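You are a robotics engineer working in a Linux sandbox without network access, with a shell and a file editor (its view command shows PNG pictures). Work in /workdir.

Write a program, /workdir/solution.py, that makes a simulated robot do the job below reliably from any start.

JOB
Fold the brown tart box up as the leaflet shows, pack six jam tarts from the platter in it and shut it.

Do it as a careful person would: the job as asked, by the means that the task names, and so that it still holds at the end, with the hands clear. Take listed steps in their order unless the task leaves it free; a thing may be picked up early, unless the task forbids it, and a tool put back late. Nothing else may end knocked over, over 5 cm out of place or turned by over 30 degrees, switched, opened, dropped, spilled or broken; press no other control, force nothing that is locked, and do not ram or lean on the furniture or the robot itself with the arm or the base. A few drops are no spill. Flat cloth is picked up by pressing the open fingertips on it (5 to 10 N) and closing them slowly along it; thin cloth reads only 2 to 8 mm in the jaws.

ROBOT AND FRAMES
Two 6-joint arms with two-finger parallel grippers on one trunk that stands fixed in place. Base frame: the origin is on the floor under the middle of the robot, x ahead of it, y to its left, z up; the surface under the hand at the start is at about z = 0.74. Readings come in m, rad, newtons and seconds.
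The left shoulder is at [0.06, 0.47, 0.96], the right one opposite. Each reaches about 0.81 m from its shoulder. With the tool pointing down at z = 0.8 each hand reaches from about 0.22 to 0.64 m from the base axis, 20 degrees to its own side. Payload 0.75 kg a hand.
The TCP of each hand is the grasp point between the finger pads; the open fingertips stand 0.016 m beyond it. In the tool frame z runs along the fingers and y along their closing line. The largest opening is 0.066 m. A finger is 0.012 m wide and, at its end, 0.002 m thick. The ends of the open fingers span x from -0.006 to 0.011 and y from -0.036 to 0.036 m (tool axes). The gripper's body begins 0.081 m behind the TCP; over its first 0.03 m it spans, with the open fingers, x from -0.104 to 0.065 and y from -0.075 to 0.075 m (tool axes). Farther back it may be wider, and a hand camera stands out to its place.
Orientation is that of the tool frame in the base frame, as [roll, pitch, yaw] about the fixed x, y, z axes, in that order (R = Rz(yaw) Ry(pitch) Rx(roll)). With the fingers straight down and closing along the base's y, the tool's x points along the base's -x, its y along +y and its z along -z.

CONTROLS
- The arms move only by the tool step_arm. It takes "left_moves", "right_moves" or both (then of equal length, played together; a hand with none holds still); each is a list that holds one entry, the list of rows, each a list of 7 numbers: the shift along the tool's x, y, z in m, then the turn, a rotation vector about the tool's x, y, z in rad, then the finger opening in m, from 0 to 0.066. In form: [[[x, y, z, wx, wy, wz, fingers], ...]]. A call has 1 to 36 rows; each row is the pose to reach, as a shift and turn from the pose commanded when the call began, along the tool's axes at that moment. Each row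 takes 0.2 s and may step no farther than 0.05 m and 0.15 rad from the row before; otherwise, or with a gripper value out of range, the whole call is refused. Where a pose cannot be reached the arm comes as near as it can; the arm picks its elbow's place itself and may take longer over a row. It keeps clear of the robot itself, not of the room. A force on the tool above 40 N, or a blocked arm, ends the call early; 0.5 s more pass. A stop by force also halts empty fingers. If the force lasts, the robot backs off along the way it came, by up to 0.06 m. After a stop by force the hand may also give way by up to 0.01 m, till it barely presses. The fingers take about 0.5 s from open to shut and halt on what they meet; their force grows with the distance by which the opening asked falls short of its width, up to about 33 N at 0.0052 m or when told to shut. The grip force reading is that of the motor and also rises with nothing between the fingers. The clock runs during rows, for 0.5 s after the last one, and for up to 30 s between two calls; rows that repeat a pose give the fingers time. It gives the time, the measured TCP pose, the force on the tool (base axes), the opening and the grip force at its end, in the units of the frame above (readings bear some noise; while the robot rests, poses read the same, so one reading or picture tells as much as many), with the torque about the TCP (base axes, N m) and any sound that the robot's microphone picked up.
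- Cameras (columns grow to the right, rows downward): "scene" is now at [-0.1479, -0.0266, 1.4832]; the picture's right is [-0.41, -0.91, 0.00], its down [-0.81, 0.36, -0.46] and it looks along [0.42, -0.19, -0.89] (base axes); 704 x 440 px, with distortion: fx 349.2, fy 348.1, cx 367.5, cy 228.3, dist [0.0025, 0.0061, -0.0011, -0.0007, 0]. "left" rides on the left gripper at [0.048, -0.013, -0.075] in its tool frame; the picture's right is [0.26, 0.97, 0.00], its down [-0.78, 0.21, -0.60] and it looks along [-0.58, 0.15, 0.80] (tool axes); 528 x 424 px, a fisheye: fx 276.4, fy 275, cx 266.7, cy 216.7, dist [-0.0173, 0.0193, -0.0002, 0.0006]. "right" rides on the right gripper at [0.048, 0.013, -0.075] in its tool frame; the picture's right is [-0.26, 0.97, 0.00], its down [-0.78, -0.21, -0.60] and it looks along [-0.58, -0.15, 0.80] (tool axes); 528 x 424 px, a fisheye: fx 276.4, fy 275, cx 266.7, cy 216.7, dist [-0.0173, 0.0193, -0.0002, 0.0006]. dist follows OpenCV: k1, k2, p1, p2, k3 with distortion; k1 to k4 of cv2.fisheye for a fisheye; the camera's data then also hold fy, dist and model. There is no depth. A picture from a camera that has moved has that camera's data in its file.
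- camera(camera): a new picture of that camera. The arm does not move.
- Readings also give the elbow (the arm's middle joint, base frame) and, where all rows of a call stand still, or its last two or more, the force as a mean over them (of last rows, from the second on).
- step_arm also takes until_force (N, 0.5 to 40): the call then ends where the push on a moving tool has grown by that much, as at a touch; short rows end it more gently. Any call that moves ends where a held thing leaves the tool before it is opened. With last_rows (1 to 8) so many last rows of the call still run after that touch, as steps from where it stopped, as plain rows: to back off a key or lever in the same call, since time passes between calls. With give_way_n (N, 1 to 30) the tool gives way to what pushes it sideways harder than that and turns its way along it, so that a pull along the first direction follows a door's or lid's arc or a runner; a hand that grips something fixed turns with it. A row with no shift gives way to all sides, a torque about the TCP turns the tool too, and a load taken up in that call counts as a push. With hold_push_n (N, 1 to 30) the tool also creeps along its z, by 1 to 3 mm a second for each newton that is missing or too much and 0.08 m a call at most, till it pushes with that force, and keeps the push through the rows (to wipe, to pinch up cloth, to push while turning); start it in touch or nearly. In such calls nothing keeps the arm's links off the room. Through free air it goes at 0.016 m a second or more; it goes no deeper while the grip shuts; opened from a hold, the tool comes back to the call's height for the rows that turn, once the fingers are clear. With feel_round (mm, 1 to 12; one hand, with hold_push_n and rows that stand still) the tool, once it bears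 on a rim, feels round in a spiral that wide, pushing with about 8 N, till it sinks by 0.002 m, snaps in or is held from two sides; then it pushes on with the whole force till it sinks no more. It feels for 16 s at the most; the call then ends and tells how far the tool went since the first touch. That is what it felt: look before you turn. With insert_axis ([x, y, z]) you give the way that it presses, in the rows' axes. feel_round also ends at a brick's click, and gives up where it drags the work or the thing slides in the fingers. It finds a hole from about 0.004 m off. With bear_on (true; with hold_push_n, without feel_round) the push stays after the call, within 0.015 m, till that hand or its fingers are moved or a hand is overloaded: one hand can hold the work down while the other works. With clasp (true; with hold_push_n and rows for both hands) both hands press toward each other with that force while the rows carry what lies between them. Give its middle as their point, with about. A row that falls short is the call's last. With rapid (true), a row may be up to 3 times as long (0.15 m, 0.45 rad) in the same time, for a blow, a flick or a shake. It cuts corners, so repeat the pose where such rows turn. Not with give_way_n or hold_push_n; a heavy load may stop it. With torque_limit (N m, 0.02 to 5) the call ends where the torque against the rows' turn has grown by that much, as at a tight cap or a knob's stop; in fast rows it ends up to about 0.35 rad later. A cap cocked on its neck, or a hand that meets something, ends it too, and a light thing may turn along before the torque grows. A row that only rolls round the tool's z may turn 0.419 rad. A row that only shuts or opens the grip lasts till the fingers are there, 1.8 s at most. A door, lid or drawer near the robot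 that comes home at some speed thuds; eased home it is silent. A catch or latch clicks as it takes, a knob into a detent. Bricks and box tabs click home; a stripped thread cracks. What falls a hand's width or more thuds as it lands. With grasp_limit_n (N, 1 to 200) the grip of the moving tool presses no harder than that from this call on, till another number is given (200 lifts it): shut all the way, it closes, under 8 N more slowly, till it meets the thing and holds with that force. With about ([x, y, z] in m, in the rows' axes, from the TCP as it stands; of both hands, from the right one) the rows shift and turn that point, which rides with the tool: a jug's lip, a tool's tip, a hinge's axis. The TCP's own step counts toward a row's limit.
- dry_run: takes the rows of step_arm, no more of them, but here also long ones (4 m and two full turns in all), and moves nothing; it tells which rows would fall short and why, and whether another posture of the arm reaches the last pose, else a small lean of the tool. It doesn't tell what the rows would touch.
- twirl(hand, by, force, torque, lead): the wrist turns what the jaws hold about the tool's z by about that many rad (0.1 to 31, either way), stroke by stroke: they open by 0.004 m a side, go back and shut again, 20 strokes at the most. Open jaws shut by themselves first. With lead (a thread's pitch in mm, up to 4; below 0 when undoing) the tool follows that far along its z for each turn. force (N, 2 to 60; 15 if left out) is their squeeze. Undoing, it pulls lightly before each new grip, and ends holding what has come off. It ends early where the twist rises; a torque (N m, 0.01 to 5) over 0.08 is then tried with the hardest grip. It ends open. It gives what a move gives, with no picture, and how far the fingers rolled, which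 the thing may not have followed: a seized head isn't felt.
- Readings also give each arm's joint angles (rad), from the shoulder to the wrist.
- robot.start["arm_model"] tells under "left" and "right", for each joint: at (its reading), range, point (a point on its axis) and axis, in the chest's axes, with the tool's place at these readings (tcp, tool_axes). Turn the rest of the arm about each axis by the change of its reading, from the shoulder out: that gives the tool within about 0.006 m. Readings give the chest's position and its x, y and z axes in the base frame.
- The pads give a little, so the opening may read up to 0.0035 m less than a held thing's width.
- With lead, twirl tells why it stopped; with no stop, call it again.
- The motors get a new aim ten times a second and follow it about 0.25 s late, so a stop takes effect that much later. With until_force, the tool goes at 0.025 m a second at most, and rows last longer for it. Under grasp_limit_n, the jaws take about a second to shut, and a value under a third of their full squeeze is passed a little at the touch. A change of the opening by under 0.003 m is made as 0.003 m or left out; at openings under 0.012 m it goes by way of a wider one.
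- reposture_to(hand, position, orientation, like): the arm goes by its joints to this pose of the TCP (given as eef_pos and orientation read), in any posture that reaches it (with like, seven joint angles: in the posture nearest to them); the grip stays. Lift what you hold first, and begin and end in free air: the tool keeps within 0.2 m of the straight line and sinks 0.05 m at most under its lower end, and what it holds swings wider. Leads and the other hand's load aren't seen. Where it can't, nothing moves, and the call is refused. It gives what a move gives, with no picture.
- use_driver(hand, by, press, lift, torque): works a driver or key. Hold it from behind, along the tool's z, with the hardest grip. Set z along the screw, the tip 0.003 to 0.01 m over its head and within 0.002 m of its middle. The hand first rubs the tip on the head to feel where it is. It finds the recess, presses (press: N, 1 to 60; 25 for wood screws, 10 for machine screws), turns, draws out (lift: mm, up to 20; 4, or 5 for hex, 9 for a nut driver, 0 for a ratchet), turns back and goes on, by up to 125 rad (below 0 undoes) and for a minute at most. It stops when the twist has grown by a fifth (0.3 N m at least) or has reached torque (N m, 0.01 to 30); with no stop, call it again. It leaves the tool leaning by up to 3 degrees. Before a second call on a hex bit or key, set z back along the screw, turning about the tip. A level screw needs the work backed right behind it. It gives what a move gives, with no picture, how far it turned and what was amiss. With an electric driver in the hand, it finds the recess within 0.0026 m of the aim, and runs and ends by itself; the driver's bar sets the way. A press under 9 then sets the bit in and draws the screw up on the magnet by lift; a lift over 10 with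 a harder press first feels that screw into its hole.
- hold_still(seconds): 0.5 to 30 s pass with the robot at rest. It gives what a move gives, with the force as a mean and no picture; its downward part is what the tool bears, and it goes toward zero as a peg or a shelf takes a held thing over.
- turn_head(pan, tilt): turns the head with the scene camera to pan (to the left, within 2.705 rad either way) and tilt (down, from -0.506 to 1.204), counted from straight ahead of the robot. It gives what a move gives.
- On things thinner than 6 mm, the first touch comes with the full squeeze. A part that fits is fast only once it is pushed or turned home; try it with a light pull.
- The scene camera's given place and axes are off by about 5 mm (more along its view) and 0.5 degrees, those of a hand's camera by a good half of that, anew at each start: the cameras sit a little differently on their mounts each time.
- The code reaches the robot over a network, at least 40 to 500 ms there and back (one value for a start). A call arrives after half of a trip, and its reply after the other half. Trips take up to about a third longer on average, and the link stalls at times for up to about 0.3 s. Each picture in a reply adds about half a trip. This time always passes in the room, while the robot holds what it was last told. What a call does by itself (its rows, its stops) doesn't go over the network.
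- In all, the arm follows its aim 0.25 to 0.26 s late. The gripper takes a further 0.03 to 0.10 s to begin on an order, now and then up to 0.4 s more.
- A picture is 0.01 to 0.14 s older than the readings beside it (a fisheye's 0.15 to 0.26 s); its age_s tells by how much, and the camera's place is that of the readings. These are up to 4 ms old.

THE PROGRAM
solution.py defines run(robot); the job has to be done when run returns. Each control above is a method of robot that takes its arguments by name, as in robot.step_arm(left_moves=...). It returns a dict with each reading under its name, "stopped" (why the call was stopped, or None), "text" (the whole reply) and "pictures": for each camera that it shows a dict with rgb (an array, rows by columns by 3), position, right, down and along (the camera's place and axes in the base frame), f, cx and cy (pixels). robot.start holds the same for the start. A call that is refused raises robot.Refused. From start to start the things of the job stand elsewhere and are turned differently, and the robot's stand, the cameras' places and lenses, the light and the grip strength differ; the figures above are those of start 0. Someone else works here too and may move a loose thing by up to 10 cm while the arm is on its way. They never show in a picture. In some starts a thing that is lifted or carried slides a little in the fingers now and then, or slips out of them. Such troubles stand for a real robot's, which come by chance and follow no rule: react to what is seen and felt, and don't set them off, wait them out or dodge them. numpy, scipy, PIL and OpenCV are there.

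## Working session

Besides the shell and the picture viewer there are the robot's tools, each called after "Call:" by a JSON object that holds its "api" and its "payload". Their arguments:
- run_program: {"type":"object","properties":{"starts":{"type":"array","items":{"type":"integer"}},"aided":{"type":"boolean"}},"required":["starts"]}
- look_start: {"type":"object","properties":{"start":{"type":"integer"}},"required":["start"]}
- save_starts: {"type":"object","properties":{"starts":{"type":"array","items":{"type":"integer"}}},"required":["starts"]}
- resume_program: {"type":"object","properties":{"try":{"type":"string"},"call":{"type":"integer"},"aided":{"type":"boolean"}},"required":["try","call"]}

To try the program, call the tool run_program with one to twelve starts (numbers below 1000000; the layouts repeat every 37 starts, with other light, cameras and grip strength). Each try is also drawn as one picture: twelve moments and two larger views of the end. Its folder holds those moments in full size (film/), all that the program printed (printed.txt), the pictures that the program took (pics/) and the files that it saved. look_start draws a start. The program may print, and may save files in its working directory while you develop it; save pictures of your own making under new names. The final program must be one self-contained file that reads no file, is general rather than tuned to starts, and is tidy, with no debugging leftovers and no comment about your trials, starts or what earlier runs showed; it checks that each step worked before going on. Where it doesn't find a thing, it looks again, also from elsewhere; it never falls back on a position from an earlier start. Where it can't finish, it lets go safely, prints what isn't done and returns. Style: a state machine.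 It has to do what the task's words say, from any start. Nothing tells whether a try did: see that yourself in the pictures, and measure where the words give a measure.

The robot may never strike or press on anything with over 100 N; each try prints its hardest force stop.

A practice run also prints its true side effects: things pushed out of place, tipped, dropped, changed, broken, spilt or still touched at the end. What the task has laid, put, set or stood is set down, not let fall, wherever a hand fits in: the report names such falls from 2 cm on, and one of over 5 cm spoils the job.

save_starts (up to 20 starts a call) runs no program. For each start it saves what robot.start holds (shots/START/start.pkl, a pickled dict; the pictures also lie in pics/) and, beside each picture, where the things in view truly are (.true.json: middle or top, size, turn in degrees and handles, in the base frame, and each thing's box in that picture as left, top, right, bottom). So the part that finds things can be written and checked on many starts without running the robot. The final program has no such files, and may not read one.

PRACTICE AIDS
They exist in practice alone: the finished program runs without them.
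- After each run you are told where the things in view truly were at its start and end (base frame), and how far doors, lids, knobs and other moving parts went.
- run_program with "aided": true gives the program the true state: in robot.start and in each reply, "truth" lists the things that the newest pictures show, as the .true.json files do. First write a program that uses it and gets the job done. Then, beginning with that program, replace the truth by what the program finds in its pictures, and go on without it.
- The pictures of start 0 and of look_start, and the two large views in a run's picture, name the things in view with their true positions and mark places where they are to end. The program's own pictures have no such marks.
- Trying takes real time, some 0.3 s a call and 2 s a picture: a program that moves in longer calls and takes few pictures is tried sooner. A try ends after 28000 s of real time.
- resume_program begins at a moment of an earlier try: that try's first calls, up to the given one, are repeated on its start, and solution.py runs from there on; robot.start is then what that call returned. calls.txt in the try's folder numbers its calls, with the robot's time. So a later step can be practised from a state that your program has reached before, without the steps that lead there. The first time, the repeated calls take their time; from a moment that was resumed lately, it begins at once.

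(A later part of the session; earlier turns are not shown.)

```bash
cd /workdir/dev; cat ops.py
```

```text
from ex import *
def pinch_outline(seam,length,inset,most):
    width=min(66,length+inset+5)
    return [seam.hold(-inset,z,lean,width) for z,lean in ((70,0),(3.5,-3),(3.5,most/2),(3.5,most))]
def pinch(sc,seam,length,angle,inset,most,squeeze,gap=1.2,late=5):
    w=Work(sc,'right',pinch_outline(seam,length,inset,most))
    span=inset+length*np.cos(angle*DEG)+1.5*np.sin(angle*DEG);wide=min(66,span+5);lean=(gap-3)/wide/DEG
    def pinned(lean,width,grip=None,push=PIN,z=3.5): return seam.hold(-inset,z,lean,width,grip=grip,push=push)
    w.approach(pinned(0,wide,push=0,z=70));w.arrive(pinned(lean,wide,push=0,z=7))
    w.do([pinned(lean,wide,push=0,z=4)]+[pinned(lean,wide)]*3+[pinned(lean,span,span-8)]*6,squeeze);note(w,'grip span %.1f'%span)
    held=w.width
    ok=w.do([pinned(a,held-max(a,0)*.08,held-11) for a in steps(lean,24,3.5)],squeeze);note(w,'24',True);held=w.width;lean=24
    if ok:
        ok=w.do([pinned(a,held-(a-24)*.15,held-12) for a in steps(24,most,4)],late,rest=1);note(w,'top',True);held=w.width;lean=most
    if ok:
        inset=-(w.fingertip(-1)-seam.origin)@seam.out
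        w.do([pinned(a,held,held-9) for a in steps(most,most-20,6)],late);lean=most-20
    w.do([pinned(lean,held+3,push=PIN/2),pinned(lean,held+6,push=0,z=6),pinned(lean,min(66,held+12),push=0,z=15),pinned(lean,min(66,held+12),push=0,z=65)],late,rest=1)
def lift_ear(sc,s):
    n='far' if s>0 else 'near'
    pinch(sc,Seam(s*114,-EAR_Y,-EY),51.4,0,8,38,5);guess(sc,n+' back ear',18,6);sc.check_box('right')
def fold_over(sc,seam,length,angle,most):
    wide=length*np.cos(angle*DEG)+14
    w=Work(sc,'right',[seam.hold(-3,70,0,wide),seam.hold(-3,5,0,wide),seam.on_flap(115,20,3),seam.on_flap(most,15,3)])
    w.approach(seam.hold(-3,70,0,wide));w.arrive(seam.hold(-3,5.5,0,wide))
    edge=length*np.cos(angle*DEG);depth=length*np.sin(angle*DEG)-4;r=length-depth-4
    w.do([seam.hold(-3+1.5*t,5.5+(r-5.5)*t*t,0,wide+(3-wide)*t,grip=max(0,wide+(-3-wide)*t)) for t in np.linspace(0,1,9)[1:]],rest=2);note(w,'clamp r %.1f'%r,True)
    r=w.fingertip()[2]-1.5-7
    w.do([seam.on_flap(a,r,3,grip=0) for a in steps(90,most-6,5)],rest=1);note(w,'most-6',True)
    w.do([seam.on_flap(a,r,3,grip=0) for a in steps(most-6,most,2)],rest=1);note(w,'most',True)
    w.do([seam.on_flap(a,r+5,3,grip=0) for a in steps(most,82,6.5)]+[seam.on_flap(82,r+5,22)]*3+[seam.on_flap(82,75,22)],rest=1)
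def raise_side(sc,s):
    n='far' if s>0 else 'near';e=sc.estimate
    for k in range(3):
        ang=e.angle(n+' side')/DEG
        if ang>29: break
        if ang<8: pinch(sc,Seam(s*SIDE_X,-106,s*EX),41.6,ang,12,38,10)
        else: pinch(sc,Seam(s*SIDE_X,-70,s*EX),43.5,ang,12,40,10)
        guess(sc,n+' side',ang+18,9);guess(sc,n+' back ear',e.angle(n+' back ear')/DEG,5);e.loosen_box(.006,.02);sc.check_box('right');save(sc)
    fold_over(sc,Seam(s*SIDE_X,-98,s*EX),43.5,e.angle(n+' side')/DEG,137)
    guess(sc,n+' side',80,5);guess(sc,n+' back ear',10,7);sc.estimate.loosen_box(.008,.03);sc.check_box('right')

def corner_hold(sx,sy,tip,lean,z=3.5,push=PIN,pin=(30,-30)):
    reach=np.array([-sx*(tip[0]-pin[0]),sy*(tip[1]-pin[1]),0.])
    return Seam(sx*(SIDE_X-pin[0]),sy*(EAR_Y+pin[1]),unit(reach)).hold(0,z,lean,min(66,np.linalg.norm(reach)),push=push)
SWEEP=[((-24,7),4),((-17,16),4),((-9,23),4),((0,27),4),((9,27),4),((17,23),5),((24,16),5),((29,8),6),((32,0),7),((34,-7),8),((35,-13),9),((35,-18),10),((34,-22),11)]
def sweep_ear(sc,sx,sy):
    n=('far' if sx>0 else 'near')+(' front ear' if sy>0 else ' back ear')
    H=[corner_hold(sx,sy,*s) for s in SWEEP]
    w=Work(sc,'right',[corner_hold(sx,sy,*SWEEP[0],z=80)]+H[::3])
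    w.approach(corner_hold(sx,sy,*SWEEP[0],z=80,push=0));w.arrive(corner_hold(sx,sy,*SWEEP[0],z=8,push=0));note(w,'in',True)
    w.do([corner_hold(sx,sy,*SWEEP[0],z=4,push=0),H[0]]+H[:7]);note(w,'mid',True)
    w.do(H[7:],rest=2);note(w,'end',True)
    last=((27,30),5)
    w.do([corner_hold(sx,sy,*s) for s in (((33,-10),9),((31,4),7),((29,18),6),last)]+[corner_hold(sx,sy,*last,push=PIN/2),corner_hold(sx,sy,*last,z=6,push=0),corner_hold(sx,sy,*last,z=80,push=0)],rest=1)
    guess(sc,n,68,8);sc.estimate.loosen_box(.005,.02);sc.check_box('right')

def pin_hold(y=-25,lean=0,z=3.5,push=PIN,x=0,width=60):
    return Hold((x,y,z),rot(lean*DEG*EX)@-EZ,EX,width,push=push)
def drag(sc,xy,yaw):
    e=sc.estimate;f=sc.frame;shift=np.r_[(np.array(xy)-e.origin[:2]),0]@f[1]/MM;turn=wrap(yaw-e.yaw)
    n=int(max(np.linalg.norm(shift)/15,abs(turn)/.06))+1
    H=[pin_hold(0).swung((0,0,0),turn*t*EZ).moved(shift*t) for t in np.linspace(0,1,n+1)]
    w=Work(sc,'right',[H[0].moved(80*EZ),H[0],H[-1]])
    w.approach(H[0].moved(80*EZ).pushing(0),look=False)
    w.do([H[0].moved(8*EZ).pushing(0),H[0].moved(1*EZ).pushing(0),H[0]]+[h.pushing(np.r_[unit(shift)[:2]*7,-21]) for h in H+H[-1:]]+[H[-1].pushing(PIN/2),H[-1].moved(5*EZ).pushing(0),H[-1].moved(110*EZ).pushing(0)],rest=2)
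    e.put_box(xy,yaw,.008,.03);sc.check_box('right')
def side_hold(sc,s,y,lean,width,r=17,**o):
    a=sc.estimate.angle(('far' if s>0 else 'near')+' side');up=np.cos(a)*s*EX+np.sin(a)*EZ
    return Hold(np.array([s*SIDE_X,y,1.5])+r*up,-(np.cos(lean*DEG)*up+np.sin(lean*DEG)*EY),cross(up,EY),width,**o)
def pitch(sc,s,end,most,push=16,lean=-15):
    y=end*76;piv=(0,FRONT_Y if end>0 else BACK_Y,1.5)
    shut=side_hold(sc,s,y,end*lean,3,grip=0);op=side_hold(sc,s,y,end*lean,24)
    def at(a): return shut.swung(piv,-end*a*DEG*EX).pushing(push*min(1,a/15))
    w=Work(sc,'right',[op.drawn_back(70),op,at(most/2),at(most)])
    w.approach(op.drawn_back(70));w.do([op]+[shut]*4,rest=1);note(w,'grip',True)
    w.do([at(a) for a in steps(0,most/2,5)],rest=1);note(w,'half','scene')
    w.do([at(a) for a in steps(most/2,most,5)],rest=1);note(w,'most','scene')
    w.do([at(a) for a in steps(most,0,6)]+[op]*3+[op.drawn_back(70)],rest=2)
    guess(sc,'front' if end>0 else 'back',25,10);sc.estimate.loosen_box(.008,.03);sc.check_box('right')

def roll_hold(u,z,out,width,grip=None,x=-40,side=15,push=0):
    """The left hand's inner pad end at u beyond the front crease."""
    along=-unit(np.array([-np.tan(side*DEG),np.tan(out*DEG),1]))
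    return Hold((x,FRONT_Y+u,z+1.5),along,rot(-out*DEG*EX)@EY,width,finger=-1,grip=grip,push=push)
def table(rows,size=12):
    rows=np.array(rows,float);out=[rows[0]]
    for a,b in zip(rows,rows[1:]):
        n=int(np.ceil(np.hypot(*(b-a)[:2])/size));out+=[a+(b-a)*k/n for k in range(1,n+1)]
    return out
RAISE=[(82,45,20,0),(64,48,20,0),(26,70,18,8),(-7,72,14,24)]
ROLL=[(-7,72,14,24),(-28,58,10,36),(-32,41,6,42),(-27,26,6,34),(-18,17,6,23)]
def pin_floor(sc):
    pin=pin_hold(-42,22,x=-5,z=4.5)
    r=Work(sc,'right',[pin.moved(80*EZ),pin])
    r.approach(pin.moved(70*EZ).pushing(0),look=False)
    r.do([pin.moved(8*EZ).pushing(0),pin.moved(EZ).pushing(0),pin,pin,pin],rest=1);note(r,'pin');return r,pin
def unpin(r,pin): r.do([pin.pushing(PIN/2),pin.moved(5*EZ).pushing(0),pin.moved(110*EZ).pushing(0)],rest=1)
def roll_front(sc):
    e=sc.estimate;rig=sc.rig
    r,pin=pin_floor(sc)
    w=Work(sc,'left',[roll_hold(95,110,20,0)]+[roll_hold(*k) for k in RAISE+ROLL])
    w.approach(roll_hold(95,110,20,0));w.arrive(roll_hold(*RAISE[0]));note(w,'start',True)
    w.do([roll_hold(*k) for k in table(RAISE)],rest=1);note(w,'raised',True)
    T=table(ROLL,8)
    w.do([roll_hold(*k) for k in T[:5]],rest=1);note(w,'over',True)
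    w.do([roll_hold(*k) for k in T[5:8]],rest=1);note(w,'level',True)
    w.do([roll_hold(*k) for k in T[8:]],rest=1);note(w,'down',True)
    w.do([roll_hold(-12,15,6,16,10)]+[roll_hold(-8.3,14,6,9.8,0)]*4,rest=1);note(w,'squeeze',True)
    w.do([roll_hold(-8.3,14,a,9.8,0) for a in (3,0)],rest=1);note(w,'lean',True)
    w.do([roll_hold(-20,14,6,30)]*3+[roll_hold(-20,110,6,30)],rest=2)
    for k in ('front','top','inner'): guess(sc,k,90,3)
    note(w,'free',True);unpin(r,pin);note(w,'scene','scene');save(sc)

def press_over(sc,seam,length,most,hand='right'):
    inset=length-3
    tip=seam.toward(most)*(.66*length)+1.5*seam.toward(most-90)+inset*seam.out-1.5*EZ
    w1=np.linalg.norm(tip);l1=np.arctan2(tip[2],tip@seam.out)/DEG;w0=min(66,inset+25);wm=inset*1.22
    def pinned(lean,width,grip=None,push=PIN,z=3.5): return seam.hold(-inset,z,lean,width,grip=grip,push=push)
    w=Work(sc,hand,[pinned(0,w0,z=75),pinned(0,w0),pinned(l1,wm),pinned(l1,w1)])
    w.approach(pinned(0,w0,push=0,z=75),look=False);w.arrive(pinned(0,w0,push=0,z=8))
    lean_in=[pinned(l1*t,w0+(wm-w0)*t) for t in np.linspace(0,1,7)]
    w.do([pinned(0,w0,push=0,z=4),lean_in[0]]+lean_in);note(w,'leant',True)
    w.do([pinned(l1,a,a-1.5) for a in steps(wm,w1,4)],rest=2);note(w,'pressed %.1f %.1f'%(l1,w1),True)
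    w.do([pinned(l1,a) for a in steps(w1,wm,8)]+lean_in[::-1]+[pinned(0,w0,push=PIN/2),pinned(0,w0,push=0,z=6),pinned(0,w0,push=0,z=90)],rest=2)

def chain_hold(t1,t2,t3,out,force,rho=33,lead=0,x=-53,width=None,grip=None):
    d=lambda a: np.array([np.cos(a*DEG),np.sin(a*DEG)])
    tot=t1+t2+t3;P=43*d(t1)+6.8*d(t1+t2)+rho*d(tot)+(1.5+lead)*d(tot-90)
    P[0]+=3*np.clip((180-tot)/50,0,1)
    if width is None: width=np.clip(6-P[0],0,66)
    n=d(tot+90)*force
    return roll_hold(P[0],P[1],out,width,grip,x=x,push=np.array([0,n[0],n[1]]))
def blend(rows,size=9):
    rows=np.array(rows,float);out=[rows[0]]
    for a,b in zip(rows,rows[1:]):
        n=int(np.ceil(abs((b-a)[:3].sum())/size));out+=[a+(b-a)*k/n for k in range(1,n+1)]
    return out
def roll2(sc):
    e=sc.estimate;rig=sc.rig
    r,pin=pin_floor(sc)
    t=[e.angle(k)/DEG for k in ('front','top','inner')]
    K=[(*t,16,0),(72,42,5,14,2),(85,52,8,12,4),(88,70,12,9,7),(90,75,30,6,10),(90,80,55,6,10),(90,85,75,6,8)]
    first=chain_hold(*K[0],lead=10)
    w=Work(sc,'left',[first.moved(50*EZ)]+[chain_hold(*k) for k in K])
    w.approach(first.moved(50*EZ));w.arrive(first);note(w,'start',True)
    w.do([chain_hold(*k) for k in blend(K[:3])],rest=1);note(w,'145',True)
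    for i in (2,3,4,5):
        w.do([chain_hold(*k) for k in blend(K[i:i+2])],rest=1);note(w,'%d'%sum(K[i+1][:3]),True)
    w.do([roll_hold(-12,13,6,16,10,x=-53)]+[roll_hold(-8.3,12,6,9.8,0,x=-53)]*4,rest=1);note(w,'squeeze',True)
    w.do([roll_hold(-8.3,12,a,9.8,0,x=-53) for a in (3,0)],rest=1);note(w,'lean',True)
    w.do([roll_hold(-20,14,6,30,x=-53)]*3+[roll_hold(-20,110,6,30,x=-53)],rest=2)
    for k in ('front','top','inner'): guess(sc,k,90,3)
    note(w,'free',True);unpin(r,pin);note(w,'scene','scene');save(sc)

def curl(sc,x=-15,out=20,most=143,low=3,hand='right'):
    f=sc.estimate.angle('front')/DEG;seam=Seam(x,FRONT_Y,EY);length=41.3
    c=seam.point(0,1.5)+49.8*seam.toward(f)
    tip=c+4*seam.toward(f)+3.5*seam.toward(f+90);rel=f+out
    wide=(length-4)*np.cos(rel*DEG)+5*np.sin(rel*DEG)+9
    def grip(angle,crease,r,width,**o): return Hold(crease+r*seam.toward(angle),-seam.toward(angle),seam.toward(angle-90),width,**o)
    first=Hold(tip,-seam.toward(90-out),seam.toward(-out),wide,finger=-1)
    r=length-(length-4)*np.sin(rel*DEG)-2
    down=seam.point(49.8,low-1.5)
    w=Work(sc,hand,[first.drawn_back(50),first,grip(90,c,r,3),grip(most,down,r,3)])
    w.approach(first.drawn_back(50));w.arrive(first);note(w,'start r %.1f'%r,True)
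    end=c+r*seam.toward(90-out)
    w.do([Hold(tip+(end-1.5*seam.toward(-out)-tip)*t*t,-seam.toward(90-out),seam.toward(-out),wide+(3-wide)*t,finger=-1,grip=max(0,wide+(-3-wide)*t)) for t in np.linspace(0,1,8)[1:]],rest=2);note(w,'clamp',True)
    w.do([grip(90-out+(10+out)*t,c+(down-c)*t,r,3,grip=0,push=12*t) for t in np.linspace(0,1,7)[1:]],rest=1);note(w,'100',True)
    w.do([grip(a,down,r,3,grip=0,push=12) for a in steps(100,most,5)],rest=1);note(w,'most',True)
    up=seam.point(46,14)
    w.do([grip(most+(105-most)*t,down+(up-down)*t*t,r,3,grip=0) for t in np.linspace(0,1,7)[1:]]+[grip(105,up,r,22)]*3+[grip(105,up,80,22)],rest=1)
    guess(sc,'front',15,5);guess(sc,'top',15,12);guess(sc,'inner',70,12);sc.estimate.loosen_box(.008,.03);sc.check_box(hand)

def d2(a): return np.array([np.cos(a*DEG),np.sin(a*DEG)])
def straddle(P,out,width,finger,force=(0,0),x=-53,grip=None):
    side=np.interp(out,(5,30),(28,5))
    closing=rot(-out*DEG*EX)@EY
    along=-(np.cos(side*DEG)*(rot(-out*DEG*EX)@EZ)-np.sin(side*DEG)*EX)
    return Hold((x,FRONT_Y+P[0],P[1]+1.5),along,closing,width,finger=finger,grip=grip,push=np.array([0,*force],float))
def lift_hold(f,out=30,width=66,gap=0,force=3):
    P=np.interp(f,(14,60,88),(46,42,40))*d2(f-np.interp(f,(14,60),(7,2.2)))+[gap,0]
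    return straddle(P,out,width,1,force*d2(f+90))
def tuck_hold(t1,t2,t3,out,force,rho=33,lead=0,grip=None):
    tot=t1+t2+t3;P=43*d2(t1)+6.8*d2(t1+t2)+rho*d2(tot)+(1.5+lead)*d2(tot-90)
    P[0]+=2*np.clip((180-tot)/20,0,1)
    n=d2(t1-90);w=(2-P@n)/(d2(-out)@n)
    return straddle(P,out,w,-1,force*d2(tot+90),grip=grip)
def roll3(sc):
    e=sc.estimate;rig=sc.rig
    f,t2,t3=[e.angle(k)/DEG for k in ('front','top','inner')]
    K=[(86,t2+2,t3+2,32,0),(86,20,76,22,5),(87,45,80,14,7),(88,70,82,8,7),(90,85,88,5,5)]
    first=lift_hold(f,gap=14,force=0)
    L=[lift_hold(a) for a in steps(f,86,7)]
    plan=[first.moved(70*EZ),first]+L[::3]+[tuck_hold(*k) for k in K]
    r,pin=pin_floor(sc)
    why('left',plan,sc.frame,sc.obstacles+[TABLE],sc.other_arm('left'))
    w=Work(sc,'left',plan)
    w.approach(first.moved(70*EZ));w.arrive(first);note(w,'start',True)
    w.do([lift_hold(f)]+L,rest=1);note(w,'raised',True)
    w.do([lift_hold(86,36,66),lift_hold(86,38,52),lift_hold(86,38,41),tuck_hold(*K[0])],rest=1);note(w,'land',True)
    for i in range(4):
        w.do([tuck_hold(*k) for k in blend(K[i:i+2],7)[1:]],rest=1);note(w,'%d'%sum(K[i+1][:3]),True)
    w.do([straddle((-8.3,11),3,9.8,-1,grip=0)]*4,rest=1);note(w,'squeeze',True)
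    w.do([straddle((-20,14),6,30,-1)]*3+[straddle((-20,110),6,30,-1)],rest=2)
    note(w,'free',True);unpin(r,pin);note(w,'scene','scene');save(sc)

def notch_hold(t1,t2,t3,rho,out,force,width,lead=0):
    tot=t1+t2+t3;P=43*d2(t1)+6.8*d2(t1+t2)+rho*d2(tot)+(1.5+lead)*d2(tot-90)
    P[0]+=2*np.clip((180-tot)/20,0,1)
    return straddle(P,out,width,-1,force*d2(min(tot+90,max(tot+60,270))))
def roll4(sc):
    e=sc.estimate;rig=sc.rig
    f,t2,t3=[e.angle(k)/DEG for k in ('front','top','inner')]
    K=[(f,t2,t3,15,25,0,17),(60,1,78,15,25,3,17),(76,2,88,16,25,4,18),(87,3,95,18,22,5,21),(88,8,105,26,16,8,30),(88,25,108,30,12,9,29),(89,55,100,32,7,9,23),(90,85,88,33,5,7,14)]
    first=notch_hold(*K[0],lead=12)
    plan=[first.moved(50*EZ),first]+[notch_hold(*k) for k in K]
    r,pin=pin_floor(sc)
    w=Work(sc,'left',plan)
    w.approach(first.moved(50*EZ));w.arrive(first);note(w,'start',True)
    w.do([notch_hold(*k) for k in blend(K[:3],8)],10,rest=1);note(w,'166',True)
    for i in range(2,7):
        w.do([notch_hold(*k) for k in blend(K[i:i+2],6)[1:]],10,rest=1);note(w,'%d'%sum(K[i+1][:3]),True)
    w.do([straddle((-8.3,11),3,9.8,-1,grip=0)]*4,rest=1);note(w,'squeeze',True)
    w.do([straddle((-20,14),6,30,-1)]*3,rest=2);note(w,'open',True)
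    w.do([straddle((-20,110),6,30,-1)],rest=2)
    note(w,'free',True);unpin(r,pin);note(w,'scene','scene');save(sc)

def flatten(sc,seam,length,angle,most,hand='right',lean=42,depth=12):
    r=length-depth
    def tip(a,width,push=0,lean=lean):
        return Hold(seam.point(0,1.5)+r*seam.toward(a)+1.5*seam.toward(a-90),-seam.toward(90+lean),seam.toward(lean),width,finger=1,push=push)
    down=np.array([0,0,-1.])
    w=Work(sc,hand,[seam.on_flap(angle,r+50,22),seam.on_flap(angle,r,22),seam.on_flap(90+lean,r,3),tip(most,11)])
    w.approach(seam.on_flap(angle,r+50,22));w.arrive(seam.on_flap(angle,r,22))
    w.do([seam.on_flap(angle,r,3,grip=0)]*4,rest=1);note(w,'grip',True)
    w.do([seam.on_flap(a,r,3,grip=0,push=down*np.interp(a,(90,120),(2,8))) for a in steps(angle,90+lean,6)],rest=1);note(w,'leant',True)
    w.do([tip(a,np.interp(a,(90+lean,140,most),(6,8,11)),down*7) for a in steps(90+lean,most,4)],rest=2);note(w,'pressed',True)
    w.do([tip(a,12) for a in steps(most,90+lean,9)]+[seam.on_flap(a,r+2,np.interp(a,(90,90+lean),(24,12))) for a in steps(90+lean,90,7)]+[seam.on_flap(90,r+55,24)],rest=1)

def stick_hold(t1,t2,t3,out,force,rho=30,lead=0,gap=0.5):
    tot=t1+t2+t3;P=43*d2(t1)+6.8*d2(t1+t2)+rho*d2(tot)+(1.5+lead)*d2(tot-90)
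    P[0]+=2*np.clip((180-tot)/20,0,1)
    n=d2(t1-90);w=min(36,(1.5+gap-P@n)/(d2(-out)@n)) if t1>55 else 30
    return straddle(P,out,w,-1,force*d2(min(tot+90,max(tot+60,270))))
def roll5(sc):
    e=sc.estimate;rig=sc.rig
    f,t2,t3=[e.angle(k)/DEG for k in ('front','top','inner')]
    K=[(f,t2,t3,36,0),(60,1,84,36,2),(74,1,90,32,3),(83,1,94,24,4),(84,3,112,18,7),(86,22,112,13,9),(88,50,104,8,9),(90,85,88,5,7)]
    first=stick_hold(*K[0],lead=12)
    plan=[first.moved(50*EZ),first]+[stick_hold(*k) for k in K]
    r,pin=pin_floor(sc)
    w=Work(sc,'left',plan)
    w.approach(first.moved(50*EZ));w.arrive(first);note(w,'start',True)
    w.do([stick_hold(*k) for k in blend(K[:3],8)],10,rest=1);note(w,'165',True)
    for i in range(2,7):
        w.do([stick_hold(*k) for k in blend(K[i:i+2],6)[1:]],10,rest=1);note(w,'%d'%sum(K[i+1][:3]),True)
    w.do([straddle((-8.3,13),3,9.8,-1,grip=0)]*4,rest=1);note(w,'squeeze',True)
    w.do([straddle((-20,14),6,30,-1)]*3,rest=2);note(w,'open',True)
    w.do([straddle((-20,110),6,30,-1)],rest=2)
    note(w,'free',True);unpin(r,pin);note(w,'scene','scene');save(sc)

def wall_hold(x,y,z,lean,width,**o):
    return Hold((x,y,z),rot(lean*DEG*EX)@-EZ,EX,width,**o)
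def hold_side(sc,y=-35,lean=18,s=-1):
    op=wall_hold(s*(SIDE_X+6),y,14,lean,32);up=wall_hold(s*SIDE_X,y,14,lean,3,grip=0)
    r=Work(sc,'right',[op.drawn_back(70),op,up])
    r.approach(op.drawn_back(70),look=False);r.do([op,wall_hold(s*(SIDE_X+3),y,14,lean,14),up,up,up,up,up.pushing(27),up.pushing(27)],rest=1);note(r,'held',True)
    guess(sc,'near side' if s<0 else 'far side',90,2)
    return r,up,op
def let_side_go(r,up,op):
    r.do([up]+[op]*3+[op.drawn_back(70)],rest=1)
def raise_hold(f,out,width,r=43.5,force=3,gap=0,x=-53):
    return straddle(r*d2(f)+(1.5+gap)*d2(f-90),out,width,1,force*d2(f+90),x=x)
def roll6(sc):
    e=sc.estimate;rig=sc.rig
    f,t2,t3=[e.angle(k)/DEG for k in ('front','top','inner')]
    K=[(90,1,72,32,1),(90,1,90,22,4),(90,3,112,16,7),(90,22,112,12,9),(90,50,104,8,9),(90,85,88,5,7)]
    R=[raise_hold(a,np.interp(a,(50,92),(42,37)),33) for a in steps(f,93,7)]
    first=raise_hold(f,42,33,force=0).moved((0,24,10))
    plan=[first.moved(50*EZ),first]+R[::3]+[stick_hold(*k) for k in K]
    held=hold_side(sc)
    why('left',plan,sc.frame,sc.obstacles+[TABLE],sc.other_arm('left'))
    w=Work(sc,'left',plan)
    w.approach(first.moved(50*EZ));w.arrive(first);note(w,'start',True)
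    w.do([raise_hold(f,42,33,force=0).moved((0,12,4))]+R[:3],10,rest=1);note(w,'66',True)
    w.do(R[3:],10,rest=1);note(w,'raised',True)
    for i in range(5):
        w.do([stick_hold(*k) for k in blend(K[i:i+2],6)[i>0:]],10,rest=1);note(w,'%d'%sum(K[i+1][:3]),True)
    w.do([straddle((-8.3,13),3,9.8,-1,grip=0)]*4,rest=1);note(w,'squeeze',True)
    w.do([straddle((-20,14),6,30,-1)]*3,rest=2);note(w,'open',True)
    w.do([straddle((-20,110),6,30,-1)],rest=2)
    note(w,'free',True);let_side_go(*held);note(w,'scene','scene');save(sc)

def roof_hold(t2,t3,out,force,slack,rho=30,x=-53):
    tot=90+t2+t3;P=np.array([0,43.])+6.8*d2(90+t2)+rho*d2(tot)+1.5*d2(tot-90)
    w=(1.5+slack-P[0])/np.cos(out*DEG)
    return straddle(P,out,w,-1,(0,-force),x=x)
def roll7(sc):
    e=sc.estimate;rig=sc.rig
    f,t2,t3=[e.angle(k)/DEG for k in ('front','top','inner')]
    K=[(1,68,38,2,2),(2,90,34,5,3),(10,115,24,8,4),(25,125,14,9,4),(60,112,5,9,2),(85,95,2,9,0)]
    R=[raise_hold(a,np.interp(a,(50,90),(42,38)),40,r=np.interp(a,(50,90),(43.5,39))) for a in steps(f,88,7)]
    first=raise_hold(f,42,40,force=0).moved((0,24,10))
    plan=[first.moved(50*EZ),first]+R[::3]+[roof_hold(*k) for k in K]
    held=hold_side(sc)
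    w=Work(sc,'left',plan)
    w.approach(first.moved(50*EZ));w.arrive(first);note(w,'start',True)
    w.do([raise_hold(f,42,40,force=0).moved((0,12,4))]+R,10,rest=1);note(w,'raised',True);save(sc)
    for i in range(5):
        k0,k1=np.array(K[i],float),np.array(K[i+1],float)
        w.do([roof_hold(*(k0+(k1-k0)*t)) for t in np.linspace(0,1,5)[1:]],rest=1);note(w,'%d'%(90+sum(K[i+1][:2])),True)
    w.do([straddle((-8.3,13),2,9.8,-1,(0,-9),grip=0)]*4,rest=1);note(w,'squeeze',True)
    w.do([straddle((-8.3,10),2,9.8,-1,(0,-20),grip=0)]*2,rest=1);note(w,'press',True)
    w.do([straddle((-18,14),2,30,-1)]*3,rest=2);note(w,'open',True)
    w.do([straddle((-18,110),6,30,-1)],rest=2)
    note(w,'free',True);let_side_go(*held);note(w,'scene','scene');save(sc)

def compass_hold(u,z,out,width,force,squeeze=0,x=-53):
    return straddle((u,z),out,width,1,(-force[0],-force[1]),x=x,grip=None if not squeeze else 0)
def mix(a,b,n): return [np.array(a,float)+(np.array(b,float)-np.array(a,float))*t for t in np.linspace(0,1,n+1)[1:]]
def C(k,squeeze=0): return compass_hold(*k[:4],k[4:6],squeeze)
def top_hold(z,push=0,x=75,u=-5,lean=14,side=15,twist=60):
    along=-unit(np.array([np.tan(side*DEG),-np.tan(lean*DEG),1]))
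    return Hold((x,FRONT_Y+u,z),along,rot_z(twist*DEG)@EY,17,push=push)
```

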